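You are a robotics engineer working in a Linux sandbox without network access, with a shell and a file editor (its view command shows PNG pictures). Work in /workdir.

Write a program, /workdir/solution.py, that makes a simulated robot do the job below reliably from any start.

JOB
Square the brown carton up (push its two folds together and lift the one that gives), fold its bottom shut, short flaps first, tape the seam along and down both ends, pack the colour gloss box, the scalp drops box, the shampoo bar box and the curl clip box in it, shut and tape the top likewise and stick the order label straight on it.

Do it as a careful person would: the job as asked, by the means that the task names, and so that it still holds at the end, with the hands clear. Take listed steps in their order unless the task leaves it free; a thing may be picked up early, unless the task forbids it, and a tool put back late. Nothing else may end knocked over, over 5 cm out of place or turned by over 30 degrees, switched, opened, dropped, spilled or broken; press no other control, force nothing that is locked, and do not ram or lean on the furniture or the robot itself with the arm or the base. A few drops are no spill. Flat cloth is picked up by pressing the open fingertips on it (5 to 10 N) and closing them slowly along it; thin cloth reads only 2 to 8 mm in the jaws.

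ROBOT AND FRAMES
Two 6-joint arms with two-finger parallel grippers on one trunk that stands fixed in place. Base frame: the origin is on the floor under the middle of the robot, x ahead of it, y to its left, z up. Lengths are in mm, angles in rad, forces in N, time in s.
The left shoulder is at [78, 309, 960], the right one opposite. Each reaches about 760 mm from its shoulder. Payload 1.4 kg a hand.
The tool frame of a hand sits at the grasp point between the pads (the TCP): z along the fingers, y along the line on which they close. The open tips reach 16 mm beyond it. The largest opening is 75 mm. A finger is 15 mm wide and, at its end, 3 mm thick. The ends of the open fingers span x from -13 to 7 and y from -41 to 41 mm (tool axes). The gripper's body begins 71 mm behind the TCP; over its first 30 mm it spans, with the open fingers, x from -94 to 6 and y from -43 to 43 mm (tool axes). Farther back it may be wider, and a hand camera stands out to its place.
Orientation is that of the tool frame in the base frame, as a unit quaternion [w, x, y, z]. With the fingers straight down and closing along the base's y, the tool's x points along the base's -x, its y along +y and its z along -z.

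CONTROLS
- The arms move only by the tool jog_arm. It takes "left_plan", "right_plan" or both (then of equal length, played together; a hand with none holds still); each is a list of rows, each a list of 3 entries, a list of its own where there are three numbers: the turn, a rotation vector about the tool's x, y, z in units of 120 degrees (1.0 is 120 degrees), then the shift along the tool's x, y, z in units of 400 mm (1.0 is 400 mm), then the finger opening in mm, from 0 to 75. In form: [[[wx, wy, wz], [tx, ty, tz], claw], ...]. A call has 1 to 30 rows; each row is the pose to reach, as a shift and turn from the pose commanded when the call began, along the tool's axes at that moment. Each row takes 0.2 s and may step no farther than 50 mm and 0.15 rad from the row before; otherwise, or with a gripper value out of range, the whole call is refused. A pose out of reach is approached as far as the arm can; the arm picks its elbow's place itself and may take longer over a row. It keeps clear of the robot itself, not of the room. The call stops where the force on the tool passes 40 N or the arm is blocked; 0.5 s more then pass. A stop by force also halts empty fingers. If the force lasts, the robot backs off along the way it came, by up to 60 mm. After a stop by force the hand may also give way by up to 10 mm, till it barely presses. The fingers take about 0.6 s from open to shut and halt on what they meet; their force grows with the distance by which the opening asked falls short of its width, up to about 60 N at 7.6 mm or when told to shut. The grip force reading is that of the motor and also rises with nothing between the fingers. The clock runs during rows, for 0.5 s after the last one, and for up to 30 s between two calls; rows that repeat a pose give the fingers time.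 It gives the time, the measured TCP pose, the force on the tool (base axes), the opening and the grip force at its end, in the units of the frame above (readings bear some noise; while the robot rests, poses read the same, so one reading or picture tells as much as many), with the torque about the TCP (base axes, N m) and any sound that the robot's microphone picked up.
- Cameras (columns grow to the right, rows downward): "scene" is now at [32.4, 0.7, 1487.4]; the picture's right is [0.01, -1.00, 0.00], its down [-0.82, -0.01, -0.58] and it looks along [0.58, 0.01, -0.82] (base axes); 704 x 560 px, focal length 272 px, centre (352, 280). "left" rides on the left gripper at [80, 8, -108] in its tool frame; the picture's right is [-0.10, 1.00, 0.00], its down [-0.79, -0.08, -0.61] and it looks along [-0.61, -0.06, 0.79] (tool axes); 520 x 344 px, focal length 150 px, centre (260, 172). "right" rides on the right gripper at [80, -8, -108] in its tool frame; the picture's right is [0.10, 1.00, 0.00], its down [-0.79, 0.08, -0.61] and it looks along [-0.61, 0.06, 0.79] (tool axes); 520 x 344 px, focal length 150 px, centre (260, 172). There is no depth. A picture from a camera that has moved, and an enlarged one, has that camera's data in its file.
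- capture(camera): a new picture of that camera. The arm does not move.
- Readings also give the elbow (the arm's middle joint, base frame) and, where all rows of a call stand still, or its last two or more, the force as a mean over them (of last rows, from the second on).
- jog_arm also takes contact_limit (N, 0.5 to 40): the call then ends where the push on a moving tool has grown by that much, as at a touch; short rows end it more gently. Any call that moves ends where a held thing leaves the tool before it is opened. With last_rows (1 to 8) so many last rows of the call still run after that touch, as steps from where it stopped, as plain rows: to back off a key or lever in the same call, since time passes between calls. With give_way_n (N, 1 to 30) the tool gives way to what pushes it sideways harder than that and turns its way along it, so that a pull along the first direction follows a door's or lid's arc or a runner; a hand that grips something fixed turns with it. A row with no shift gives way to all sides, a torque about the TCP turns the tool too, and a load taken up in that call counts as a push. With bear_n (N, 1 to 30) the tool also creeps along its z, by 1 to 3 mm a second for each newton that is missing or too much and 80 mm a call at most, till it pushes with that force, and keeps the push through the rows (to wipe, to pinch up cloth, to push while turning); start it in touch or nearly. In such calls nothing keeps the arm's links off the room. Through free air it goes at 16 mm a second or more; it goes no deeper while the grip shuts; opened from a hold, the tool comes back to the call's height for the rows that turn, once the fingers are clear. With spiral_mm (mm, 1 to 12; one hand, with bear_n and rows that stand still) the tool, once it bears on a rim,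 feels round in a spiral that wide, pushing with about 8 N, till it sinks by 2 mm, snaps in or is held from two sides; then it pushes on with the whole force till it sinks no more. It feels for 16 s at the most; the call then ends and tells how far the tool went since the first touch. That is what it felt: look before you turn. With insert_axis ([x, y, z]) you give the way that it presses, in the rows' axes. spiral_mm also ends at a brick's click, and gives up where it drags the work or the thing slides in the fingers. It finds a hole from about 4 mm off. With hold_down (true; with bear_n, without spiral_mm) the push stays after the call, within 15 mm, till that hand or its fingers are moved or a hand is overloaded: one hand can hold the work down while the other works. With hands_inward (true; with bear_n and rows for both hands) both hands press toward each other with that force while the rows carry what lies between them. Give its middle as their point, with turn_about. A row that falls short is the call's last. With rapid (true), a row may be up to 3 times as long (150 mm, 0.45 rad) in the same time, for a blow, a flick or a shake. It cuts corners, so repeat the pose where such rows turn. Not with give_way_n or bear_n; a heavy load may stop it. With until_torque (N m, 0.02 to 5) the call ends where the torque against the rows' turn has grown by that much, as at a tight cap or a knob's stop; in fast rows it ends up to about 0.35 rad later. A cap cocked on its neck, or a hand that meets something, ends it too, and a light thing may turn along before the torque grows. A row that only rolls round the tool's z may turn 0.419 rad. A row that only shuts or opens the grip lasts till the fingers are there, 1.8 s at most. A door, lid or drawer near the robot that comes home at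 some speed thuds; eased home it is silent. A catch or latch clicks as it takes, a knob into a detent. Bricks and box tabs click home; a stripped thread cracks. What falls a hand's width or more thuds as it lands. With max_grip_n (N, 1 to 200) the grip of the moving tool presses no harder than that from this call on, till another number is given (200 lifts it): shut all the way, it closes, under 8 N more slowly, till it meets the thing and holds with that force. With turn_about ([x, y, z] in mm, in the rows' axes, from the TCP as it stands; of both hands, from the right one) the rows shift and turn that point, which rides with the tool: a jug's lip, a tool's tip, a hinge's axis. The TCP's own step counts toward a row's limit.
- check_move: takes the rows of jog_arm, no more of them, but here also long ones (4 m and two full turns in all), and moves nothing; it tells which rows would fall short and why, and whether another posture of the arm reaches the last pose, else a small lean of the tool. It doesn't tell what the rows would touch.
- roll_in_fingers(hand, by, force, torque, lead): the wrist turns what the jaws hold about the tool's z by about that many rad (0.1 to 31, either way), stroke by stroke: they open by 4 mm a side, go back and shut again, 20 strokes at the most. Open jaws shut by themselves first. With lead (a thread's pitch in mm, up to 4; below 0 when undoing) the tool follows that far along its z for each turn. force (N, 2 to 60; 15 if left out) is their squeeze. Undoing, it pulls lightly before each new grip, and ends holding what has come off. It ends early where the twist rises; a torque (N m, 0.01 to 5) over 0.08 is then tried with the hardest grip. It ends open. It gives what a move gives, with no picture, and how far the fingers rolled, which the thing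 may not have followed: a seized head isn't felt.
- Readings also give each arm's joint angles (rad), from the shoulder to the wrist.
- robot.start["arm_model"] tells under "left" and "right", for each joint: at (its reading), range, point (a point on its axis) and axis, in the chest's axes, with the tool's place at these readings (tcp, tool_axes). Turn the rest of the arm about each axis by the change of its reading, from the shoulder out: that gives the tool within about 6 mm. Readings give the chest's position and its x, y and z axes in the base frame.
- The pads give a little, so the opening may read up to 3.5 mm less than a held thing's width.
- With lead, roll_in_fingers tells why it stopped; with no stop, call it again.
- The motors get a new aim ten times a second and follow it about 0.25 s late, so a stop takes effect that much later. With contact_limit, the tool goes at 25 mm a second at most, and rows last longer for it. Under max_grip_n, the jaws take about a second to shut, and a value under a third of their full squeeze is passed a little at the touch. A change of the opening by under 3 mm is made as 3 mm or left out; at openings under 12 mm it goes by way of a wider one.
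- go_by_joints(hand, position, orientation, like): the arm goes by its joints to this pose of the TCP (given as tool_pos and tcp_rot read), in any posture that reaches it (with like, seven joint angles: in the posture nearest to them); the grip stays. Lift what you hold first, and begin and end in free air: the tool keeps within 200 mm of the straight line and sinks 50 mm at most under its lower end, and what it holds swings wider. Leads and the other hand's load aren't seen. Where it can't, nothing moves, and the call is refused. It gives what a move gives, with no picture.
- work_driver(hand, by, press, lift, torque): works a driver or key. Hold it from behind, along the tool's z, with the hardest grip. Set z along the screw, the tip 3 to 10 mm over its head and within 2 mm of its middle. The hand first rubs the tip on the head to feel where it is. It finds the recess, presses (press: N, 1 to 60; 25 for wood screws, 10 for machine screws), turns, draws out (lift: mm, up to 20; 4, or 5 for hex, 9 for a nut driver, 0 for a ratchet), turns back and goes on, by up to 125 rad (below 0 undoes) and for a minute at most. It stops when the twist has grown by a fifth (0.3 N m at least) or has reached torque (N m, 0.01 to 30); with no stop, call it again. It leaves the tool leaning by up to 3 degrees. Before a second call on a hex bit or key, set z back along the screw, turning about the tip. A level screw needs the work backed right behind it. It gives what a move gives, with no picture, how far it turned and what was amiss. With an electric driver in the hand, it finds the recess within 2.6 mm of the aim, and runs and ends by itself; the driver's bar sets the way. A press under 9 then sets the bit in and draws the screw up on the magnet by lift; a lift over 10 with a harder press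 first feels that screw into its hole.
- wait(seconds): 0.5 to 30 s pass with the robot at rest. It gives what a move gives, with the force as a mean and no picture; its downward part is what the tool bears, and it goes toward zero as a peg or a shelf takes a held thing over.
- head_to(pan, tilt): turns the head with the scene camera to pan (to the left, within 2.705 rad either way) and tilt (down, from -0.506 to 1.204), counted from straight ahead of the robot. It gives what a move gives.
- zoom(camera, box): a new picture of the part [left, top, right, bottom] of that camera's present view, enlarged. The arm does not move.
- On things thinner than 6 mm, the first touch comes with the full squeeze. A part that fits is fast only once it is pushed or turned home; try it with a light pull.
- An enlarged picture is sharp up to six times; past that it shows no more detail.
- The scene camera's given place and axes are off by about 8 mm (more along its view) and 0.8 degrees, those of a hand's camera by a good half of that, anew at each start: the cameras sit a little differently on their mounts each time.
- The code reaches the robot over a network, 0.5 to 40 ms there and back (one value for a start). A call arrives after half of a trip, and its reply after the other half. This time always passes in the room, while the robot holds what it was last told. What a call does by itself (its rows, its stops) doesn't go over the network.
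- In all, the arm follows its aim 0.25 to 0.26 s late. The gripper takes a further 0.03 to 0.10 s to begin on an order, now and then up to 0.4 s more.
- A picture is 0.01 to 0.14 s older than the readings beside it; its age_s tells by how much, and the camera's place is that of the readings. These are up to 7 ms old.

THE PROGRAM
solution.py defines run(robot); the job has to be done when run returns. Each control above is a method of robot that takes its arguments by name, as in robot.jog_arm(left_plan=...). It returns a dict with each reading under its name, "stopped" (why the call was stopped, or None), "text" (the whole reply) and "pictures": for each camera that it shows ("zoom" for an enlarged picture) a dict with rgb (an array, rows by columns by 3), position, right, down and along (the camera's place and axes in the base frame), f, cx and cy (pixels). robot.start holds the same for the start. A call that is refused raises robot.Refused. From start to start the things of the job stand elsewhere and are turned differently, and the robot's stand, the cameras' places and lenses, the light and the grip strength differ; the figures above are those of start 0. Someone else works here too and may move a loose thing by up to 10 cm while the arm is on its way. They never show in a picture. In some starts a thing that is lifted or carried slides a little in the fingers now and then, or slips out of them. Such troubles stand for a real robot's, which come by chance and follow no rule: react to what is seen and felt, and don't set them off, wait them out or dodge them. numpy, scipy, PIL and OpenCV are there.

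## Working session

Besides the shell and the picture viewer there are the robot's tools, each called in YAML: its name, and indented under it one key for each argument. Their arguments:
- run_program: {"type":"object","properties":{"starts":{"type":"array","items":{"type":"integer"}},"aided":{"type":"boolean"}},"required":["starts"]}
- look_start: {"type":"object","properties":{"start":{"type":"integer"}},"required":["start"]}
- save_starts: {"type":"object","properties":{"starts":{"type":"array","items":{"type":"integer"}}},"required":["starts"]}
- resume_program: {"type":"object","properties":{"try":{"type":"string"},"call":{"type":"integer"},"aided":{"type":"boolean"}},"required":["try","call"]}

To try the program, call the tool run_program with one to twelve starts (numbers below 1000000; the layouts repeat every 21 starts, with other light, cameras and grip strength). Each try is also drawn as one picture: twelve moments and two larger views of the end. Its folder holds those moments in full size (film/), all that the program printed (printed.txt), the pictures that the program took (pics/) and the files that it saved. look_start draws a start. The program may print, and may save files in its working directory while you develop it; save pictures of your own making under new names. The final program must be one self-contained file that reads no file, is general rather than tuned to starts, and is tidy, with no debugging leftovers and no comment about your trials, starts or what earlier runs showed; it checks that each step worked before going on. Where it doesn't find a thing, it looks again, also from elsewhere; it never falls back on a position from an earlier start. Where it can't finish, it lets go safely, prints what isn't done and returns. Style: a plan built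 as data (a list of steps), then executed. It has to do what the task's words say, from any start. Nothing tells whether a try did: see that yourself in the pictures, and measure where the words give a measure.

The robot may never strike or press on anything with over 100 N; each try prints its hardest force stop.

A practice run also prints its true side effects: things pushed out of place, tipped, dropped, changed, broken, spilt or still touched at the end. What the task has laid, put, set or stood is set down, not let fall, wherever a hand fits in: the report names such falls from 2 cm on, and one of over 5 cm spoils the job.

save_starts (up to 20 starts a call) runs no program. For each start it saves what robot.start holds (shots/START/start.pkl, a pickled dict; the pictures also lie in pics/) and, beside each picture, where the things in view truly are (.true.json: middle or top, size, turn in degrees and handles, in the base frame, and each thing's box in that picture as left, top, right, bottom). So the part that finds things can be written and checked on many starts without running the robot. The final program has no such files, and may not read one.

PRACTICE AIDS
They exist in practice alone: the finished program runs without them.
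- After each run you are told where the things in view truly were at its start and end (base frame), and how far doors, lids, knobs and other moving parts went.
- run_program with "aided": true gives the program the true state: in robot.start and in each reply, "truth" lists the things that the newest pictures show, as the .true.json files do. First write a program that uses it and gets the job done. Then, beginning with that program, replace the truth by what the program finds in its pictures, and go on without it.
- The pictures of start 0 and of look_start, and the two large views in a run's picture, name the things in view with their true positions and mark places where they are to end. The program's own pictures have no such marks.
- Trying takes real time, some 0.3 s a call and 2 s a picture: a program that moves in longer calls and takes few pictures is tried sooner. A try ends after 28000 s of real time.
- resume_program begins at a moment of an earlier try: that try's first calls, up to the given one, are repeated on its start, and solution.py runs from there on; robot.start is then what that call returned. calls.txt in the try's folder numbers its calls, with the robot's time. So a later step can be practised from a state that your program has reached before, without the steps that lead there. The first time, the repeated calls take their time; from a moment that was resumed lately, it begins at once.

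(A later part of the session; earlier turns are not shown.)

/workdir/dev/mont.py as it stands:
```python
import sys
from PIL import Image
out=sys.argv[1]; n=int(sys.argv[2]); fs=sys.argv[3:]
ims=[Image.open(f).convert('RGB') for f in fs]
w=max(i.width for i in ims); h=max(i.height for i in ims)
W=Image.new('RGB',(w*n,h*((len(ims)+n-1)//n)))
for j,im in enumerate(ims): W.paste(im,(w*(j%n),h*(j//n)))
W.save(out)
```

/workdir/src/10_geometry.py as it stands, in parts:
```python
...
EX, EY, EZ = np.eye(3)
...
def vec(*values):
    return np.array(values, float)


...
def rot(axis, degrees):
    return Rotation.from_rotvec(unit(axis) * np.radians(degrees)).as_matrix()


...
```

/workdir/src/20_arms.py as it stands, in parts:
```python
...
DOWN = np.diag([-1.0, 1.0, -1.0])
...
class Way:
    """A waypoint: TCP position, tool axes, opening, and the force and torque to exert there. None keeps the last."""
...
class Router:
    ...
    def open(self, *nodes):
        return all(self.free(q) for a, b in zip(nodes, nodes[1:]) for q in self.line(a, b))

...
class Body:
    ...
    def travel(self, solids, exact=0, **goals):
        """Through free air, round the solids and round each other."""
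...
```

```bash
cd /workdir && cat src/30_things.py src/60_job.py src/70_carton.py dev/harness.py dev/x1.py dev/mk.sh
```

```text
# ---------------------------------------------------------------- the things of the job

TABLE = 740.0
LENGTH, WIDTH, HEIGHT, BOARD, FLAP = 220.0, 150.0, 96.0, 3.5, 76.0
WALLS = ("front", "right", "back", "left")
BOTTOM, TOP = -1, 1
BOXES = {"colour gloss box": (36, 125, 36), "scalp drops box": (36, 100, 36), "shampoo bar box": (50, 70, 30), "curl clip box": (45, 65, 25)}


@dataclass
class Carton:
    """Its axes run along the front wall from right to left, from front to back, and from bottom to top.

    The angle between its walls is 2 when it is flat; a flap's angle is 0 in line with its wall and 90 when shut.
    """
    centre: np.ndarray
    axes: np.ndarray
    angle: float = 90.0
    flaps: dict = field(default_factory=lambda: dict.fromkeys(product(WALLS, (BOTTOM, TOP)), 0.0))

    @property
    def along(self):
        return self.axes[:, 0]

    def creases(self):
        """The middles of the four creases between the walls, from the front wall's left end round."""
        long, short = LENGTH * self.along, WIDTH * (sin(self.angle) * self.axes[:, 1] - cos(self.angle) * self.along)
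        return [self.centre + (i * long + j * short) / 2 for i, j in ((1, -1), (-1, -1), (-1, 1), (1, 1))]

    def wall(self, name):
        """A wall, with its x along it, its y inward and its z toward the top."""
        k = WALLS.index(name)
        a, b = (self.creases() * 2)[k:k + 2]
        axes = frame(self.axes[:, 2], x=a - b)
        return Solid((a + b) / 2 - axes[:, 1] * BOARD / 2, axes, vec(norm(a - b), BOARD, HEIGHT - (0, 8)[k % 2]))

    def hinge(self, name, end):
        """The middle of a flap's crease, the way its wall runs on from there, and the way inward."""
        wall = self.wall(name)
        return wall.at(0, 0, end * wall.size[2] / 2), end * wall.axes[:, 2], wall.axes[:, 1]

    def on_flap(self, name, end, angle, radius, off=0.0):
        """A point so far from a flap's crease and so far off its outer face, with the flap at this angle."""
        point, on, inward = self.hinge(name, end)
        return point + radius * (cos(angle) * on + sin(angle) * inward) + (BOARD / 2 + off) * (sin(angle) * on - cos(angle) * inward)

    def flap(self, name, end):
        wall, point = self.wall(name), self.hinge(name, end)[0]
        middle = self.on_flap(name, end, self.flaps[name, end], FLAP / 2, -BOARD / 2)
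        return Solid(middle, frame(middle - point, x=wall.axes[:, 0]), vec(wall.size[0] - 4, BOARD, FLAP))

    def solids(self):
        return [self.wall(name) for name in WALLS] + [self.flap(*key) for key in self.flaps]

    def floor(self):
        return min(solid.corners()[:, 2].min() for solid in self.solids())

    def put(self, xy, axes=None, **changes):
        """The same carton at rest on the table somewhere else."""
        there = replace(self, centre=vec(xy[0], xy[1], 0), axes=self.axes if axes is None else axes, **changes)
        return replace(there, centre=there.centre + (TABLE - there.floor()) * EZ)

    def folded(self, names, end, angle):
        return replace(self, flaps={**self.flaps, **{(name, end): angle for name in names}})

    def sheared(self, angle):
        """At another angle, with the front wall where it is."""
        there = replace(self, angle=angle)
        return replace(there, centre=self.centre + self.creases()[0] - there.creases()[0])


# ---------------------------------------------------------------- the job

class Job:
    """What is known of the table, and the means to look and to move."""

    def __init__(self, robot):
        self.body = Body(robot)
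        self.things = {}
        self.carton = None

    def solids(self, *without):
        trunk = Solid(vec(-60, 0, 900), np.eye(3), vec(160, 140, 1400))
        return [trunk] + [solid for name, solid in self.things.items() if name not in without] + ([] if "carton" in without else self.carton.solids())

    def travel(self, exact=0, without=(), **goals):
        self.body.travel(self.solids(*without), exact, **goals)

    def aim(self, hand, stations, wanted, within, grip=0.0, across=None):
        """Tool axes, pointing about as wanted, with which the fingertips reach all these points, each among its solids, in comfort."""
        base = frame(wanted, x=unit(np.cross(wanted, vec(0.3, 0.9, 0.1))))
        leans = [(0, 0)] + list(product(np.linspace(0, within, 4)[1:], range(0, 360, 45)))
        best = (-np.inf, None)
        for lean, side in leans:
            z = base @ vec(sin(lean) * cos(side), sin(lean) * sin(side), cos(lean))
            options = [frame(z, y=s * across) for s in (1, -1)] if across is not None else [rot(z, roll) @ frame(z, x=base[:, 0]) for roll in range(0, 360, 30)]
            for R in options:
                if 1 - lean / 150 > best[0]:
                    score = min(self.body.ease(hand, [(tip_at(p, R, grip), solids) for p, solids in stations], best[0]), 1) - lean / 150
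                    best = max(best, (score, R), key=lambda pair: pair[0])
        log("aim", hand, round(best[0], 2), best[1][:, 2].round(2).tolist(), best[1][:, 0].round(2).tolist())
        return best[1]


# ---------------------------------------------------------------- squaring and turning the carton

def square_up(job):
    body, flat = job.body, job.carton
    along = unit(level(flat.along))
    away = np.cross(along, EZ)
    left_fold, hinge, right_fold, _ = flat.creases()
    ledge = level(left_fold) - 100 * along - (HEIGHT / 2 + FLAP) * away + TABLE * EZ
    fold = level(right_fold) + TABLE * EZ
    pin = frame(0.5 * away - 0.4 * along - EZ, y=away)
    steep, slant = frame(sin(25) * along - cos(25) * EZ, x=-away), frame(0.3 * away + 0.7 * along - 0.7 * EZ, x=-away)

    def arc(angle, radius):
        return level(hinge) + TABLE * EZ + radius * (sin(angle) * EZ - cos(angle) * along)

    job.travel(left=tip_at(ledge - 14 * away + 35 * EZ, pin), right=tip_at(fold - 20 * along + 35 * EZ, steep))
    body.move(tip_at(ledge - 10 * away + 10 * EZ, pin), tip_at(fold - 20 * along + 10 * EZ, steep), exact=1)
    body.move(tip_at(ledge - 10 * away, pin, force=-2 * EZ), tip_at(fold - 20 * along, steep, force=-2 * EZ), hold=2, tag='table')
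    table = body.left.tip[2] - TABLE
    for depth in (-10, 0, 6, 10, 14):
        body.move(tip_at(ledge + depth * away + (table + 6.5) * EZ, pin), exact=3)
    body.move(tip_at(ledge + 15 * away + (table + 3) * EZ, pin, force=away - 12 * EZ), hold=2, tag='press')
    body.move(right=tip_at(fold + 8 * along, steep, force=2 * along - EZ), step=4, hold=2, tag='touch')
    body.move(right=[tip_at(arc(angle, 141), frame(sin(tilt) * along - cos(tilt) * EZ, x=-away), force=3 * along + EZ)
                     for angle, tilt in ((6, 25), (13, 32), (21, 45))], step=3, turn=2, hold=1, tag='lift')
    see(job, 'lifted')
    body.move(right=[tip_at(arc(angle, radius), slant, force=push * along + EZ)
                     for angle, radius, push in ((30, 135, 3), (42, 125, 3), (60, 120, 1), (80, 120, 1), (100, 120, 1))], step=8, turn=3)
    body.move(right=[tip_at(arc(angle, radius), slant) for angle, radius in ((120, 112), (137, 110))], step=8, hold=2, tag='over')
    see(job, 'over')
    body.wait(6)
    body.move(right=[tip_at(arc(angle, 110), slant) for angle in (120, 100, 80, 60)], step=12)
    body.move([tip_at(ledge + 15 * away + 15 * EZ, pin), tip_at(ledge - 45 * away + 40 * EZ, pin)], tip_at(arc(60, 150), slant), step=15)
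    job.carton = flat.sheared(82)
    see(job, 'rest')


def on_flap(flap, hold, grip):
    """The jaws on a flap: so far along it, slanted so much in its plane, and with the camera to this side."""
    shift, slant, side = hold
    along, normal, out = flap.axes.T
    return Way(flap.at(shift, 0, 10), frame(sin(slant) * along - cos(slant) * out, y=side * normal), grip, ZERO, ZERO)


def stand_up(job, xy, yaw):
    """Take the lying carton by the upper of its near flaps and lead it over its far edge, to stand at this place."""
    body, start = job.body, job.carton
    end = TOP if start.axes[0, 2] < 0 else BOTTOM
    key = ("back" if start.axes[2, 1] > 0 else "front", end)
    axis = unit(np.cross(EZ, -end * start.axes[:, 2]))
    twist = wrap(yaw - azimuth(axis))
    goal = start.put(xy, rot(EZ, twist) @ rot(axis, 90) @ start.axes)
    away = np.cross(heading(yaw), EZ)
    first, last = start.hinge(*key)[0], goal.hinge(*key)[0]
    apex = np.degrees(np.arctan2(last[2] - TABLE, WIDTH + BOARD))
    radius = np.hypot(last[2] - TABLE, WIDTH + BOARD)

    def station(turned, led, lift):
        share = min(turned / (apex - 5), 1)
        there = start.put(xy, rot(EZ, share * twist) @ rot(axis, turned) @ start.axes).folded([key[0]], end, turned - led)
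        crease = first + share * (last - 0.85 * radius * (sin(90 - apex) - sin(max(turned, apex - 5) - apex)) * away - first)
        return replace(there, centre=there.centre + level(crease - there.hinge(*key)[0]) + lift * EZ)

    course = [station(0, 12, 0), station(15, 40, 10), station(30, 70, 18), station(apex - 5, 95, 20), station(apex + 10, 100, 2),
              station((apex + 100) / 2, 98, -3), station(82, 94, -3), station(90, 90, -2)]
    among = [(c.flap(*key), job.solids("carton") + [s for s in c.solids() if norm(s.centre - c.flap(*key).centre) > 1]) for c in course[:1] + course[2:5] + course[-1:]]

    def ease(choice):
        hand, *hold = choice
        stations = [(on_flap(flap, hold, 50 if k in (0, 4) else 4), solids) for k, (flap, solids) in enumerate(among)]
        return min(body.ease(hand, stations), 1) - abs(hold[0]) / 500 - abs(hold[1]) / 500

    hand, *hold = max(product(SIDE, (-50, -25, 0, 25, 50), range(-60, 61, 15), (1, -1)), key=ease)
    log('hold', hand, hold, round(ease((hand, *hold)), 2))
    take = on_flap(course[0].flap(*key), hold, 50)
    job.travel(**{hand: take.moved(-70 * take.R[:, 2])})
    body.move(**{hand: take}, step=15, exact=1)
    see(job, 'ready', keep=False)
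    body.move(**{hand: Way(grip=0.0)}, hold=3, max_grip_n=25, tag='clamped')
    see(job, 'clamped', keep=False)
    for c in course[1:]:
        body.move(**{hand: on_flap(c.flap(*key), hold, 0.0)}, step=14, turn=5, tag='led')
        job.carton = c; see(job, 'led', keep=False)
    body.move(**{hand: Way(grip=50.0)}, hold=2, max_grip_n=200)
    free = body.arms[hand].goal
    body.move(**{hand: free.moved(-70 * free.R[:, 2])}, step=20)
    see(job, 'free')



# ================================================================ development harness
import pickle, base64, time, traceback, json
np.set_printoptions(precision=1, suppress=True, linewidth=200)


def log(*a):
    with open('out.txt', 'a') as f: print(*a, file=f)


class Proxy:
    def __init__(self, robot, n=0):
        self.r, self.n, self.start, self.Refused = robot, n, robot.start, robot.Refused
        self.truth = robot.start.get('truth'); self.read = {k: list(map(float, np.atleast_1d(v))) for k, v in robot.start.items() if k.startswith(('left_', 'right_'))}
    def __getattr__(self, name):
        f = getattr(self.r, name)
        def call(**k):
            self.n += 1
            out = f(**k)
            if 'left_tool_pos' in out: self.read = {k: list(map(float, np.atleast_1d(v))) for k, v in out.items() if k.startswith(('left_', 'right_'))}
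            if name in ('capture', 'zoom'):
                self.truth = out.get('truth')
                with open('truth.jsonl', 'a') as g: g.write(json.dumps(dict(n=self.n, call=name, args=k, read=self.read, truth=self.truth)) + '\n')
            if out.get('stopped'): log('  STOP', self.n, out['stopped'])
            return out
        return call
    def __reduce__(self): return (dict, ())


_move = Body.move
def move(self, left=None, right=None, tag='', **k):
    for h, ws in (('left', left), ('right', right)):
        if ws is not None:
            last = self.arms[h].goal; m = 9
            for w in ws if isinstance(ws, list) else [ws]:
                last = w.after(last); m = min(m, margin(h, last))
            if m < 0.04: log('  !! reach', tag, h, round(m, 2))
    ok = _move(self, left, right, **k)
    if tag:
        for h, ws in (('left', left), ('right', right)):
            a = self.arms[h]
            if ws is not None: log(f"  {tag} #{self.robot.n} t={self.last['t']} {h[0]} tip={a.tip} e={a.p - a.goal.p} re={np.degrees(rotvec(a.R @ a.goal.R.T))} w={a.width}")
    return ok
Body.move = move


_nodes = Router.nodes
def nodes(self):
    out = _nodes(self)
    if out is None: log('  no route', self.arm.hand, [(int(g.argmin()), round(float(g.min()))) for _, g in self.ends], len(self.retreats(self.start)), len(self.retreats(self.end)), self.start.round(2).tolist(), self.end.round(2).tolist())
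    return out
Router.nodes = nodes


def project(pic, X):
    d = np.asarray(X, float) - pic["position"]
    z = d @ pic["along"]
    return np.stack([pic["cx"] + pic["f"] * (d @ pic["right"]) / z, pic["cy"] + pic["f"] * (d @ pic["down"]) / z], -1)


def peek(job, X, size, cam='scene'):
    """zoom picture round X"""
    robot = job.body.robot
    if cam != 'scene' or getattr(job, '_scene', None) is None:
        base = robot.capture(camera=cam)['pictures'][cam]
        base = dict(base, shape=base['rgb'].shape, rgb=None)
        if cam == 'scene': job._scene = base
    else: base = job._scene
    u, v = project(base, X); H, W = base['shape'][:2]
    w = min(W, size * base['f'] / ((np.array(X) - base['position']) @ base['along'])); h = w * H / W
    u = np.clip(u, w / 2, W - w / 2); v = np.clip(v, h / 2, H - h / 2)
    return robot.zoom(camera=cam, box=[int(u - w / 2), int(v - h / 2), int(u + w / 2), int(v + h / 2)])['pictures']['zoom']


def true_carton(truth, prior):
    T = {t['name'].replace('brown carton', '').strip(): t for t in truth if t['name'].startswith('brown carton')}
    c = replace(prior, flaps=dict(prior.flaps))
    for w in ('right', 'left', 'back'):
        if w + ' wall' in T: c.angle = T[w + ' wall']['now'] if w != 'back' else 180 - T['back wall']['now']
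    for (w, e) in c.flaps:
        k = f"{w} {'top' if e > 0 else 'bottom'} flap"
        if k in T: c.flaps[w, e] = T[k]['now']
    def at(x): return replace(c, centre=c.centre + x[:3], axes=Rotation.from_rotvec(x[3:] / 100).as_matrix() @ c.axes)
    def res(x):
        m = at(x); r = [x * 0.01]
        for w in WALLS:
            k = '' if w == 'front' else w + ' wall'
            if k in T: r.append(m.wall(w).centre - T[k]['centre'])
            for e in (-1, 1):
                k = f"{w} {'top' if e > 0 else 'bottom'} flap"
                if k in T: r.append(m.hinge(w, e)[0] - T[k]['pivot'])
        return np.concatenate(r)
    s = optimize.least_squares(res, np.zeros(6))
    return at(s.x), float(np.abs(s.fun).max()), T


def see(job, tag='', size=620, keep=True):
    peek(job, job.carton.centre, size)
    c, err, T = true_carton(job.body.robot.truth, job.carton)
    fl = ' '.join(f"{k.split()[0][0]}{k.split()[1][0]}={t['now']:.0f}" for k, t in sorted(T.items()) if 'flap' in k)
    up = c.axes[:, np.argmax(np.abs(c.axes[2]))]; up = up * np.sign(up[2])
    log(f"  SEE {tag} #{job.body.robot.n} c={c.centre} psi={azimuth(c.along):.1f} up={(up[:2]*57.3)} ang={c.angle:.1f} {fl} err={err:.1f}")
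    if keep: job.carton = c
    return c


def true_survey(job):
    robot = job.body.robot
    job.body.take(robot.head_to(pan=-0.3, tilt=0.95))
    job.body.travel([standing(800, 0, 0, 0, (1100, 2000, 800))], left=Way(vec(300, 430, 960), DOWN, OPEN), right=Way(vec(200, -560, 960), rot(EZ, -45) @ DOWN, OPEN))
    truth = robot.capture(camera='scene')['truth']
    T = {t['name']: t for t in robot.start['truth'] + truth}
    log({k: (t.get('centre'), t.get('size'), t.get('yaw')) for k, t in T.items() if not k.startswith('brown carton ')})
    for k in list(BOXES) + ['label feeder', 'carton leaflet', 'red tape gun']:
        if k in T: job.things[k] = Solid(vec(*T[k]['centre']), rot(EZ, T[k]['yaw']), vec(*T[k]['size']))
    g = job.things.pop('red tape gun', Solid(vec(464, -536, 769), rot(EZ, 10), vec(307, 125, 58))); job.gun = g
    for k, (c, size) in dict(handle=((-89, -17.5, 0), (128, 22, 40)), roll=((36, 9, 0), (100, 100, 58)), head=((110, -35, 0), (87, 55, 58))).items(): job.things['gun ' + k] = Solid(g.at(*c), g.axes, vec(*size))
    job.things.setdefault('carton leaflet', standing(769, -240, TABLE, -90, (420, 193, 265)))
    job.things['table'] = standing(280 + 400, 0, 0, 0, (800, 2000, TABLE))
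    a = heading(T['brown carton']['yaw'] + 180)
    prior = Carton(vec(*T['brown carton']['centre']) - 75 * a, np.column_stack([a, EZ, np.cross(a, EZ)]), 2.0)
    job.carton = true_carton(list(T.values()), prior)[0]


def run(robot):
    g = globals()
    first = 0
    if g.get('STATE'):
        first, n, job = pickle.loads(base64.b64decode(STATE))
        job = thaw(job); job.body.robot = Proxy(robot, n)
        job.body.last = dict(job.body.last)
    else:
        job = Job(Proxy(robot))
    names = [s[0] for s in STEPS]
    if isinstance(first, str): first = names.index(first) + 1
    for name, step, *args in STEPS[first:]:
        t0 = time.process_time()
        try:
            step(job, *args)
        except Exception:
            log(traceback.format_exc()[-900:]); print('failed in', name); return
        log(f"== {name} done #{job.body.robot.n} t={job.body.last['t']} cpu={time.process_time() - t0:.1f}")
        job.body.last = {k: v for k, v in job.body.last.items() if k not in ('pictures', 'truth', 'arm_model')}
        with open(f'state_{name}.txt', 'w') as f:
            f.write(f"{job.body.robot.n} " + base64.b64encode(pickle.dumps((name, job.body.robot.n, freeze(job)))).decode())


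def freeze(o):
    if isinstance(o, Proxy): return None
    if isinstance(o, np.ndarray): return ('__array__', o.tolist(), o.shape, str(o.dtype))
    if isinstance(o, dict): return {k: freeze(v) for k, v in o.items()}
    if isinstance(o, list): return [freeze(v) for v in o]
    if isinstance(o, tuple): return tuple(freeze(v) for v in o)
    if isinstance(o, np.generic): return o.item()
    if type(o).__name__ in globals() and hasattr(o, '__dict__'): return ('__obj__', type(o).__name__, freeze(vars(o)))
    return o


def thaw(o):
    if isinstance(o, tuple) and o and isinstance(o[0], str) and o[0] == '__array__': return np.array(o[1], o[3]).reshape(o[2])
    if isinstance(o, tuple) and o and isinstance(o[0], str) and o[0] == '__obj__':
        x = object.__new__(globals()[o[1]]); x.__dict__.update(thaw(o[2]))
        if isinstance(x, Body): x.left, x.right = x.arms['left'], x.arms['right']
        return x
    if isinstance(o, dict): return {k: thaw(v) for k, v in o.items()}
    if isinstance(o, list): return [thaw(v) for v in o]
    if isinstance(o, tuple): return tuple(thaw(v) for v in o)
    return o

def park(job):
    job.travel(right=Way(vec(250, -520, 960), rot(EZ, -45) @ DOWN))
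STEPS=[('survey',true_survey),('square',square_up),('park',park),('turn1',stand_up,(440,-200),105)]
#!/bin/bash
# mk.sh experiment.py [run step] : solution.py = src/* + harness + experiment (+ the state after that step of that run)
cd /workdir
cat src/[1-8]*.py dev/harness.py $1 > solution.py
if [ -n "$2" ]; then d=$(ls -d runs/$2*); read n s < $d/state_$3.txt; echo "STATE='$s'" >> solution.py; echo "resume $(basename $d) call $n: $(grep "^$n " $d/calls.txt)"; fi
python3 -m py_compile solution.py; date
```

```bash
cd /workdir && sed -i 's/range(-60, 61, 15), (1, -1)), key=ease)/range(-60, 61, 5), (1, -1)), key=ease)/' src/70_carton.py && cat > dev/x1.py <<'E'
def park(job):
    job.travel(right=Way(vec(250, -520, 960), rot(EZ, -45) @ DOWN))
STEPS=[('survey',true_survey),('square',square_up),('park',park),('turn1',stand_up,(450,-150),105)]
E
dev/mk.sh dev/x1.py 028 square; cat runs/028_start12/out.txt | tail -30; cat dev/fake.py; cat dev/last.sh
```

```text
resume 028_start12 call 29: 29 58.7 s zoom
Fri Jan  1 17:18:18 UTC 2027
  table #7 t=16.1 l tip=[ 304.3 -128.5  733.9] e=[-1.6  6.3 -6. ] re=[ 1.5  0.3 -0.1] w=0.0
  table #7 t=16.1 r tip=[ 443.3 -429.8  742.8] e=[ 3.1 -4.7  2.9] re=[-0.6 -0.8 -0.3] w=0.0
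  press #18 t=29.7 l tip=[ 330.5 -130.5  734.1] e=[-0.5  4.4 -2.6] re=[0.7 0.2 0.5] w=0.0
  touch #19 t=32.1 r tip=[ 444.  -406.9  741.8] e=[ 3.7 -9.8  1.9] re=[-0.8 -1.1 -0.1] w=0.0
  lift #20 t=36.4 r tip=[ 447.5 -396.1  788.1] e=[ 6.9 -9.  -2. ] re=[-2.2 -2.7 -0. ] w=0.0
  SEE lifted #22 c=[ 442.3 -212.6  770.3] psi=91.0 up=[-1.1  0. ] ang=19.7 bb=0 bt=0 fb=1 lb=0 lt=0 rb=-0 err=0.6
  over #24 t=45.7 r tip=[ 441.3 -178.   825. ] e=[ 1.1 -3.5  9.8] re=[ 1.2  0.  -0.7] w=0.0
  SEE over #25 c=[441.  -85.2 796.9] psi=92.1 up=[-0.  0.] ang=134.6 bb=0 bt=-3 fb=0 ft=0 lb=-0 rb=0 rt=-0 err=1.3
  SEE rest #29 c=[ 443.  -136.9  818.7] psi=92.1 up=[0. 0.] ang=90.6 bb=0 bt=-1 fb=-0 lb=-0 rb=0 rt=-0 err=0.5
== square done #29 t=58.6 cpu=0.5
aim right 0.8 [0.38, 0.86, -0.35] [-0.65, -0.02, -0.76]
grasp (np.float64(134.95612729530268), 26, 1) 0.85
  SEE ready #35 c=[ 443.  -136.9  818.8] psi=92.1 up=[0. 0.] ang=90.6 bb=0 bt=-1 lb=-0 lt=-2 rb=0 rt=-0 err=0.6
  squeeze #37 t=73.4 l tip=[433.8 -28.  830. ] e=[-4.8 -4.5  1.3] re=[-0.5  0.1 -1.2] w=60.6
  squeeze #37 t=73.4 r tip=[ 452.6 -254.   830.2] e=[ 5.3 -3.7  1.5] re=[-1.  -1.6 -0.4] w=0.0
  SEE squeezed #38 c=[ 454.3 -138.6  819.7] psi=99.8 up=[0.2 0.7] ang=81.9 bb=0 fb=-0 lb=-0 lt=-2 rb=0 rt=-0 err=0.8
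  lifted #39 t=74.8 l tip=[431.  -28.  848.2] e=[-7.3 -4.5 -2.2] re=[-0.   0.7 -2. ] w=60.6
  lifted #39 t=74.8 r tip=[ 452.2 -253.4  852.5] e=[ 5.  -3.1  1.9] re=[-0.8 -1.  -0.3] w=0.0
  SEE lifted #40 c=[ 451.4 -138.5  836.8] psi=100.7 up=[6.2 3.8] ang=79.9 bb=0 fb=-0 lb=-0 lt=-1 rb=0 rt=-0 err=0.7
  SEE half #42 c=[ 463.5 -164.5  864. ] psi=162.4 up=[-0.  0.] ang=67.9 bb=-0 fb=-0 ft=1 lb=0 rb=0 rt=-0 err=1.1
  turned #43 t=81.3 l tip=[ 424.9 -103.2  903.6] e=[  4.4 -15.3  17.1] re=[-2.1 -5.6 -0.6] w=60.5
  turned #43 t=81.3 r tip=[ 461.5 -277.1  894.9] e=[-16.6  29.2   7.7] re=[6.4 5.2 2. ] w=0.0
  SEE turned #44 c=[ 470.1 -191.   864. ] psi=166.3 up=[-0.  0.] ang=68.3 bb=0 fb=-0 ft=1 lb=1 lt=-1 rb=0 err=1.1
  SEE bent #46 c=[ 470.1 -191.6  864. ] psi=166.5 up=[-0.   0.1] ang=68.3 bb=0 fb=-0 ft=1 lb=1 lt=-1 rb=0 err=1.1
  down #47 t=84.6 l tip=[ 426.9 -105.4  883.3] e=[  6.4 -17.4  23.6] re=[-2.8 -5.9 -0.9] w=60.4
  down #47 t=84.6 r tip=[ 462.7 -278.   871.1] e=[-15.4  28.4  10.9] re=[6.1 5.  1.9] w=0.0
  SEE down #48 c=[ 472.2 -194.   864. ] psi=166.4 up=[0. 0.] ang=68.2 bb=0 fb=-0 ft=1 lb=1 lt=-1 rb=0 err=1.1
  SEE free #51 c=[ 472.2 -194.   864. ] psi=166.4 up=[-0.  0.] ang=68.2 bb=0 bt=-1 fb=-0 ft=1 lb=1 lt=-1 err=1.1
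== turn1 done #51 t=87.4 cpu=0.9
"""Dry run of solution.py on a perfect, empty robot: checks plans and reach without the simulator."""
import sys, pickle, os, json, numpy as np
from scipy.spatial.transform import Rotation
os.makedirs('/tmp/fake', exist_ok=True); os.chdir('/tmp/fake')
if os.path.exists('out.txt'): os.remove('out.txt')
G = {'__name__': 'solution'}
import types; M = types.ModuleType('solution'); sys.modules['solution'] = M; G = M.__dict__
exec(compile(open('/workdir/solution.py').read(), 'solution.py', 'exec'), G)
class Fake:
    class Refused(Exception): pass
    def __init__(s, k):
        s.start = pickle.load(open(f'/workdir/shots/{k}/start.pkl', 'rb')); s.t = 0
        d = json.load(open(f'/workdir/shots/{k}/pics/000_scene.true.json')); s.start['truth'] = d if isinstance(d, list) else d['things']
    def reply(s):
        b = s.body; out = dict(t=round(s.t, 1), stopped=None, text='')
        for h, a in b.arms.items():
            q = np.clip(G['inverse'](h, a.goal.p, a.goal.R), G['LOW'], G['HIGH']); p, R = G['chain'](h, q)[:2]; x, y, z, w = Rotation.from_matrix(R).as_quat()
            out.update({h + '_tool_pos': p, h + '_tcp_rot': [w, x, y, z], h + '_joint angles': np.insert(q, 2, 0), h + '_width': a.goal.grip, h + '_force': [0, 0, 0]})
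        return out
    def jog_arm(s, **k): s.t += 0.5 + 0.2 * len(k.get('left_plan') or k.get('right_plan')); return s.reply()
    def wait(s, seconds): s.t += seconds; return s.reply()
    def head_to(s, **k): s.t += 1; return s.reply()
    def capture(s, camera): return dict(truth=s.start['truth'], pictures=s.start['pictures'])
f = Fake(int(sys.argv[1]) if len(sys.argv) > 1 else 12)
_play = G['Body'].play
def play(self, *a, **k): f.body = self; return _play(self, *a, **k)
G['Body'].play = play
_init = G['Body'].__init__
def init(self, r): _init(self, r); f.body = self
G['Body'].__init__ = init
_thaw = G['thaw']
def thaw(o):
    x = _thaw(o)
    if isinstance(x, G['Body']): f.body = x
    return x
G['thaw'] = thaw
G['peek'] = lambda *a, **k: None
G['see'] = lambda job, *a, **k: job.carton
G['Arm'].learn = lambda *a: None
G['run'](f)
print(open('out.txt').read())
#!/bin/bash
# usage: last.sh ncols scale [first count] ; montage of zooms of last run
d=$(ls -d /workdir/runs/*/ | tail -1); [ -n "$RUN" ] && d=/workdir/runs/$RUN/
python3 - "$d" "$@" <<'PY'
import sys,glob,os
from PIL import Image, ImageDraw
d=sys.argv[1]; n=int(sys.argv[2]); s=float(sys.argv[3])
fs=sorted(glob.glob(d+'pics/*zoom.png'))
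if len(sys.argv)>4:
    a=int(sys.argv[4]); fs=fs[a:]
    if len(sys.argv)>5: fs=fs[:int(sys.argv[5])]
w=int(704*s); h=max(int(w*Image.open(f).height/Image.open(f).width) for f in fs)
W=Image.new('RGB',(w*n,h*((len(fs)+n-1)//n)))
for j,f in enumerate(fs):
    im=Image.open(f).convert("RGB"); im=im.rotate(180) if im.width==520 and os.environ.get("FLIP") else im; im=im.resize((w,int(im.height*w/im.width)),Image.LANCZOS); ImageDraw.Draw(im).text((3,3),f.split('/')[-1][:-9],fill=(0,255,255))
    W.paste(im,(w*(j%n),h*(j//n)))
W.save('/workdir/v/a.png'); print(d,len(fs))
PY
```

View /workdir/shots/12/pics/000_scene.png

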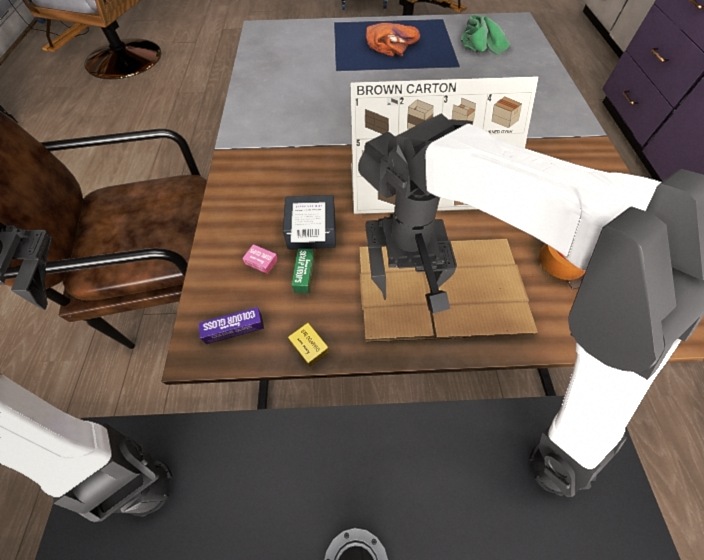

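```bash
cd /workdir && time python3 dev/fake.py 12 | tail -20
```

```text
== park done #30 t=3.5 cpu=0.0
hold left [-50, 45, 1] 0.77
  clamped #33 t=12.2 l tip=[ 357.8 -100.4  903.1] e=[0. 0. 0.] re=[0. 0. 0.] w=0.0
  led #34 t=13.9 l tip=[ 358.  -112.9  968.2] e=[-0.  0. -0.] re=[ 0.  0. -0.] w=0.0
  led #35 t=15.8 l tip=[ 365.9 -122.8 1013. ] e=[0. 0. 0.] re=[ 0.  0. -0.] w=0.0
  led #36 t=17.5 l tip=[ 374.5 -129.3 1027.5] e=[-0.  0.  0.] re=[0. 0. 0.] w=0.0
  led #37 t=19.0 l tip=[ 426.9 -115.3 1006.1] e=[-0.  0. -0.] re=[-0. -0.  0.] w=0.0
  led #38 t=20.3 l tip=[ 475.4 -102.3  981.2] e=[ 0. -0. -0.] re=[-0.  0.  0.] w=0.0
  led #39 t=21.2 l tip=[495.5 -96.9 965.4] e=[ 0. -0. -0.] re=[ 0. -0.  0.] w=0.0
  led #40 t=22.1 l tip=[513.9 -92.  946.7] e=[0. 0. 0.] re=[-0.  0.  0.] w=0.0
== turn1 done #42 t=24.5 cpu=0.8

real	0m1.409s
user	0m1.407s
sys	0m0.104s
```

resume_program:
  try: "028_start12"
  call: 29
  aided: true

```text
start 12: the program ran to its end; ended at 87 s after 24 calls; force stops 0; side effects: none; picture: runs/029_start12/film.png
truly, at the start (base frame, mm): brown carton middle [440.0, -145.0, 742.0], turned -90.0 degrees; colour gloss box middle [359.0, 245.0, 758.0], turned 14.0 degrees; brown carton inside top [398.0, -145.0, 818.0], turned -90.0 degrees; scalp drops box middle [491.0, 96.0, 758.0], turned 84.0 degrees; shampoo bar box middle [310.0, 81.0, 755.0], turned -53.0 degrees; curl clip box middle [533.0, 201.0, 752.0], turned -28.0 degrees; order label middle [590.0, 80.0, 815.0], turned -90.0 degrees; brown carton left bottom flap middle [358.0, -110.0, 748.0], turned to 0.0 degrees (shut 90.0, open 0.0); brown carton front bottom flap middle [354.0, -145.0, 742.0], turned to 0.0 degrees (shut 90.0, open 0.0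); brown carton left wall middle [440.0, -110.0, 748.0], turned to 2.0 degrees (shut 90.0, open 0.0); brown carton back bottom flap middle [354.0, -295.0, 751.0], turned to 0.0 degrees (shut 90.0, open 0.0); brown carton left top flap middle [522.0, -110.0, 748.0], turned to 0.0 degrees (shut 90.0, open 0.0); brown carton front top flap middle [526.0, -145.0, 742.0], turned to 0.0 degrees (shut 90.0, open 0.0); brown carton back wall middle [440.0, -295.0, 751.0], turned to 178.0 degrees (shut 90.0, open 0.0); brown carton back top flap middle [526.0, -295.0, 751.0], turned to 0.0 degrees (shut 90.0, open 0.0); label feeder middle [616.0, 80.0, 777.0], turned -90.0 degrees
truly, at the end (base frame, mm): brown carton middle [446.0, -138.0, 742.0], turned -89.0 degrees; colour gloss box middle [359.0, 245.0, 758.0], turned 14.0 degrees; scalp drops box middle [491.0, 96.0, 758.0], turned 84.0 degrees; shampoo bar box middle [310.0, 81.0, 755.0], turned -53.0 degrees; curl clip box middle [533.0, 201.0, 752.0], turned -28.0 degrees; order label middle [590.0, 80.0, 815.0], turned -90.0 degrees; brown carton back top flap middle [533.0, -148.0, 896.0], turned to -1.2 degrees (shut 90.0, open 0.0); brown carton back wall middle [446.0, -150.0, 895.0], turned to 95.0 degrees (shut 90.0, open 0.0); brown carton left top flap middle [526.0, -29.0, 819.0], turned to -1.5 degrees (shut 90.0, open 0.0); brown carton left wall middle [444.0, -32.0, 819.0], turned to 85.0 degrees (shut 90.0, open 0.0); brown carton back bottom flap middle [360.0, -152.0, 894.0], turned to 1.3 degrees (shut 90.0, open 0.0); brown carton left bottom flap middle [361.0, -34.0, 819.0], turned to -0.0 degrees (shut 90.0, open 0.0); brown carton front top flap middle [532.0, -136.0, 742.0], turned to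 0.0 degrees (shut 90.0, open 0.0); brown carton right top flap middle [531.0, -254.0, 818.0], turned to -0.0 degrees (shut 90.0, open 0.0); brown carton right wall middle [449.0, -256.0, 818.0], turned to 85.0 degrees (shut 90.0, open 0.0); label feeder middle [616.0, 80.0, 777.0], turned -90.0 degrees
truly, parts that move: brown carton left bottom flap turns from 90 (shut) to 0 (open) degrees: 0 at the start, 0 to 0 on the way, -0 at the end; brown carton front bottom flap turns from 90 (shut) to 0 (open) degrees: 0 at the start, 0 to 0.6 on the way, 0 at the end; brown carton left wall turns from 90 (shut) to 0 (open) degrees: 2 at the start, 2 to 135 on the way, 85 at the end; brown carton back bottom flap turns from 90 (shut) to 0 (open) degrees: 0 at the start, 0 to 1.3 on the way, 1.3 at the end; brown carton left top flap turns from 90 (shut) to 0 (open) degrees: 0 at the start, -1.6 to 6.8 on the way, -1.5 at the end; brown carton front top flap turns from 90 (shut) to 0 (open) degrees: 0 at the start, 0 to 0 on the way, 0 at the end; brown carton back wall turns from 90 (shut) to 0 (open) degrees: 178 at the start, 45 to 178 on the way, 95 at the end; brown carton back top flap turns from 90 (shut) to 0 (open) degrees: 0 at the start, -3.3 to 0 on the way, -1.2 at the end
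```

```bash
cd /workdir && d=$(ls -d runs/*/ | tail -1); cat $d/out.txt; dev/last.sh 4 0.5
```

```text
== park done #30 t=62.2 cpu=0.0
hold left [-50, 45, 1] 0.77
  SEE ready #34 c=[ 446.1 -143.9  818.5] psi=91.3 up=[-0.  0.] ang=85.0 bb=1 bt=-1 fb=0 lb=-0 lt=-2 rb=0 err=0.7
  clamped #35 t=73.2 l tip=[358.6 -98.2 898.8] e=[ 0.8  2.1 -4.1] re=[0.6 0.2 0.2] w=25.9
  SEE clamped #36 c=[ 446.1 -143.9  818.5] psi=91.3 up=[-0.  0.] ang=85.0 bb=1 bt=-1 fb=0 lb=-0 lt=-2 rb=0 err=0.7
  led #37 t=75.0 l tip=[ 361.7 -114.3  976.6] e=[ 3.5 -1.3  7.9] re=[-1.2 -1.6  0.2] w=0.0
  SEE led #38 c=[ 446.1 -143.9  818.5] psi=91.3 up=[-0.  0.] ang=85.0 bb=1 bt=-1 fb=0 lb=-0 lt=-2 rb=0 err=0.7
  led #39 t=77.1 l tip=[ 369.4 -120.9 1015.2] e=[3.2 1.9 2.1] re=[-0.2 -1.2  0.5] w=0.0
  SEE led #40 c=[ 446.1 -143.9  818.5] psi=91.3 up=[-0.  0.] ang=85.0 bb=1 bt=-1 fb=0 lb=-0 lt=-2 rb=0 err=0.7
  led #41 t=79.0 l tip=[ 375.4 -125.6 1025.6] e=[ 0.8  3.6 -1.8] re=[ 0.6 -0.   0.4] w=0.0
  SEE led #42 c=[ 446.1 -143.8  818.5] psi=91.3 up=[ 0. -0.] ang=85.0 bb=1 bt=-1 lb=-0 lt=-2 rb=0 err=0.8
  led #43 t=80.7 l tip=[ 428.4 -110.7 1003.6] e=[ 1.4  4.3 -2.3] re=[0.9 0.1 0.7] w=0.0
  SEE led #44 c=[ 446.2 -143.9  818.5] psi=91.3 up=[ 0. -0.] ang=85.0 bb=1 bt=-1 lb=-0 lt=-2 rb=0 rt=-0 err=1.0
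  led #45 t=82.1 l tip=[474.4 -98.  980.3] e=[-1.1  4.1 -0.8] re=[0.7 0.6 0.9] w=0.0
  SEE led #46 c=[ 446.2 -143.9  818.5] psi=91.3 up=[ 0. -0.] ang=85.0 bb=1 bt=-1 lb=-0 lt=-2 rb=0 rt=-0 err=1.3
  led #47 t=83.2 l tip=[493.8 -95.7 969.5] e=[-1.7  1.3  4.1] re=[-0.2  0.5  0.1] w=0.0
  SEE led #48 c=[ 446.2 -143.8  818.5] psi=91.3 up=[ 0. -0.] ang=85.0 bb=1 bt=-1 ft=0 lb=-0 lt=-2 rt=-0 err=1.4
  led #49 t=84.2 l tip=[509.4 -90.3 944.9] e=[-4.3  1.5 -1.6] re=[0.6 1.2 0.1] w=0.0
  SEE led #50 c=[ 446.2 -143.8  818.5] psi=91.3 up=[ 0. -0.] ang=85.0 bb=1 bt=-1 ft=0 lb=-0 lt=-2 rt=-0 err=1.6
  SEE free #53 c=[ 446.2 -143.8  818.5] psi=91.3 up=[ 0. -0.] ang=85.0 bb=1 bt=-1 ft=0 lb=-0 lt=-2 rt=-0 err=1.6
== turn1 done #53 t=86.8 cpu=1.5
/workdir/runs/029_start12/ 11
```

View /workdir/v/a.png

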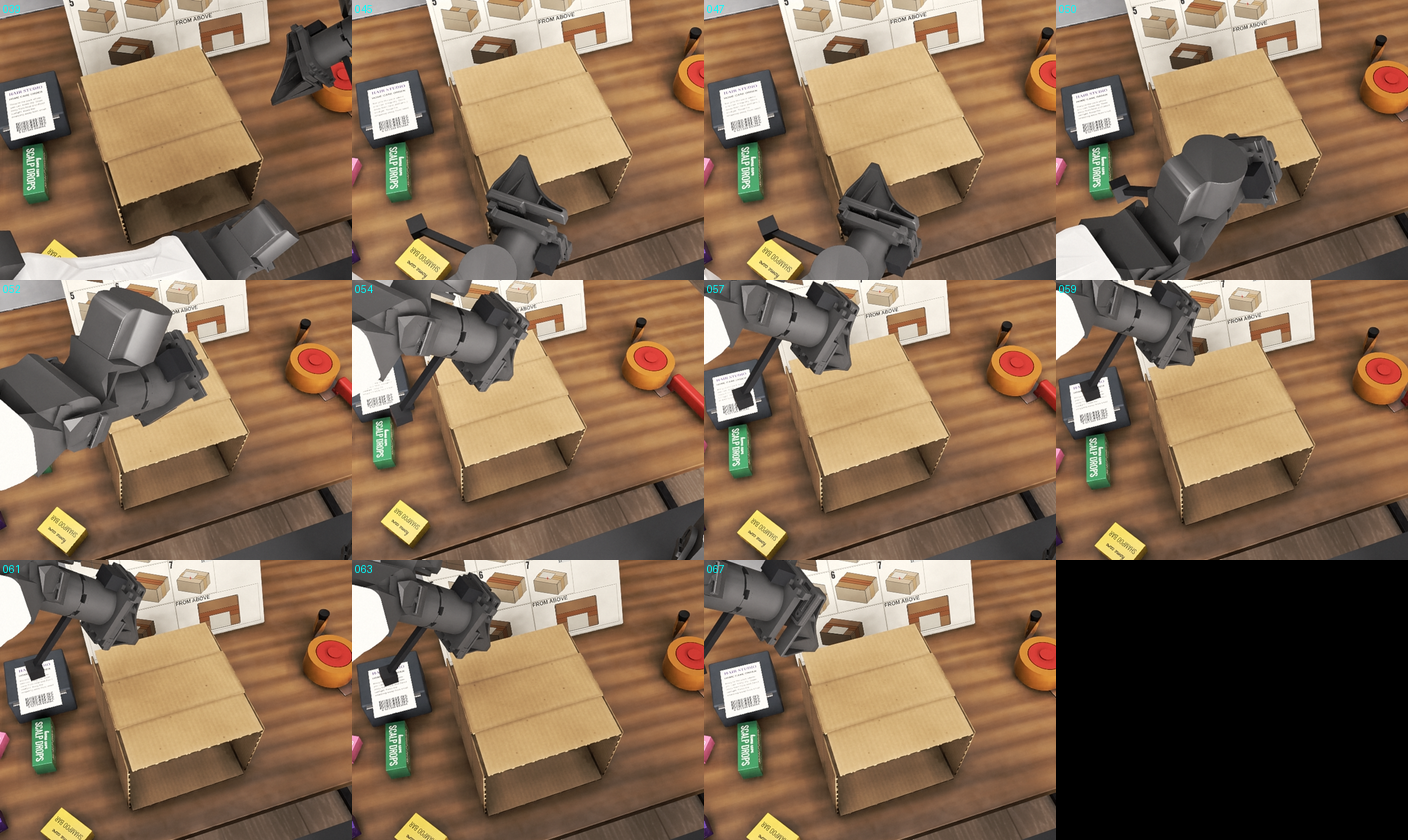

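```bash
cd /workdir && cat runs/029_start12/calls.txt | tail -28; dev/last.sh 2 1.0 1 2; ls runs/029_start12/film
```

```text
26 52.3 s wait
27 55.9 s jog_arm
28 58.6 s jog_arm
29 58.7 s zoom
30 62.2 s jog_arm
31 68.7 s jog_arm
32 70.6 s jog_arm
33 71.8 s jog_arm
34 71.8 s zoom
35 73.2 s jog_arm
36 73.2 s zoom
37 75.0 s jog_arm
38 75.0 s zoom
39 77.1 s jog_arm
40 77.1 s zoom
41 79.0 s jog_arm
42 79.0 s zoom
43 80.7 s jog_arm
44 80.7 s zoom
45 82.1 s jog_arm
46 82.1 s zoom
47 83.2 s jog_arm
48 83.2 s zoom
49 84.2 s jog_arm
50 84.2 s zoom
51 85.5 s jog_arm
52 86.8 s jog_arm
53 86.8 s zoom
/workdir/runs/029_start12/ 2
00_0s.png
01_6s.png
02_17s.png
03_23s.png
04_30s.png
05_36s.png
06_52s.png
07_59s.png
08_69s.png
09_75s.png
10_87s.png
11_87s.png
```

View /workdir/v/a.png

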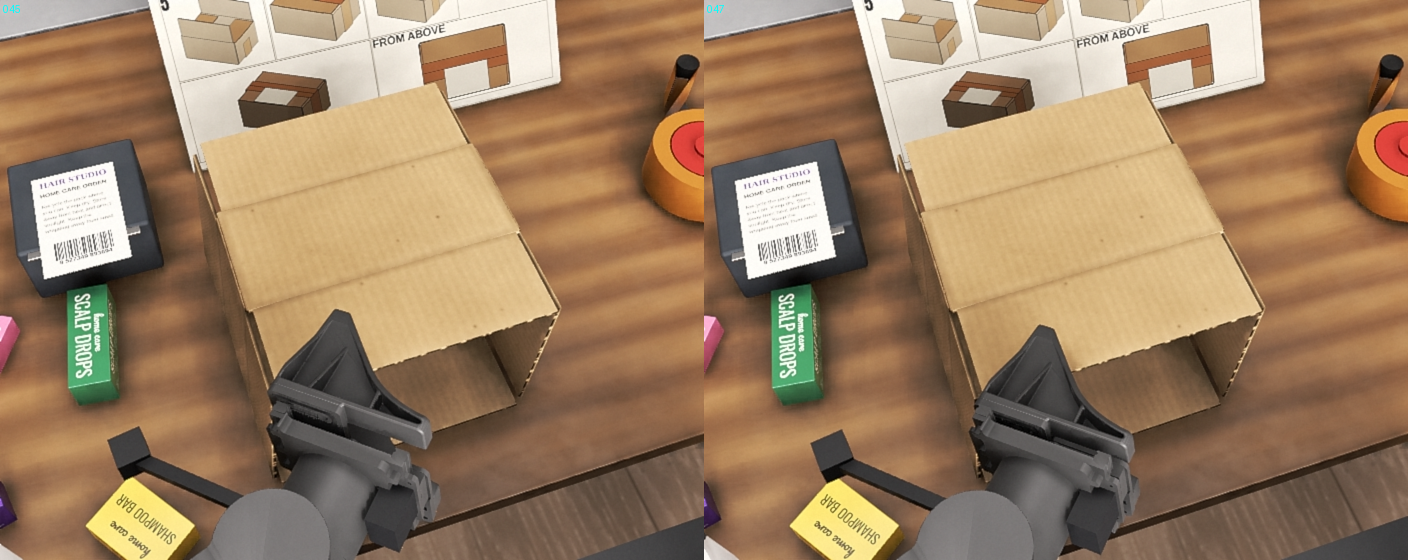

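```bash
cd /workdir && python3 dev/mont.py v/a.png 2 runs/029_start12/film/08_69s.png runs/029_start12/film/09_75s.png; python3 - <<'E'
import json,numpy as np
for l in open('/workdir/runs/029_start12/truth.jsonl'):
    d=json.loads(l)
    if d['n'] in (34,36): print(d['n'], {k:v for k,v in d['read'].items() if k.startswith('left')})
E
```

```text
34 {'left_tool_pos': [346.6, -89.3, 908.3], 'left_tcp_rot': [0.619, 0.671, 0.349, 0.212], 'left_force': [2.6, -5.4, -6.5], 'left_mean force': [1.01, -4.74, -6.06], 'left_torque': [-0.23, -0.05, -0.05], 'left_width': [49.8], 'left_grasp_force': [0.0], 'left_joint angles': [1.15, 0.574, 0.0, 2.395, -1.243, 1.957, -1.361], 'left_elbow': [126.8, 150.9, 1182.0]}
36 {'left_tool_pos': [347.1, -87.4, 901.3], 'left_tcp_rot': [0.613, 0.675, 0.351, 0.213], 'left_force': [-0.6, -0.9, 2.6], 'left_mean force': [-0.27, -2.06, 4.08], 'left_torque': [0.05, 0.09, -0.06], 'left_width': [25.9], 'left_grasp_force': [0.1], 'left_joint angles': [1.147, 0.592, 0.0, 2.398, -1.248, 1.957, -1.361], 'left_elbow': [129.0, 147.9, 1179.1]}
```

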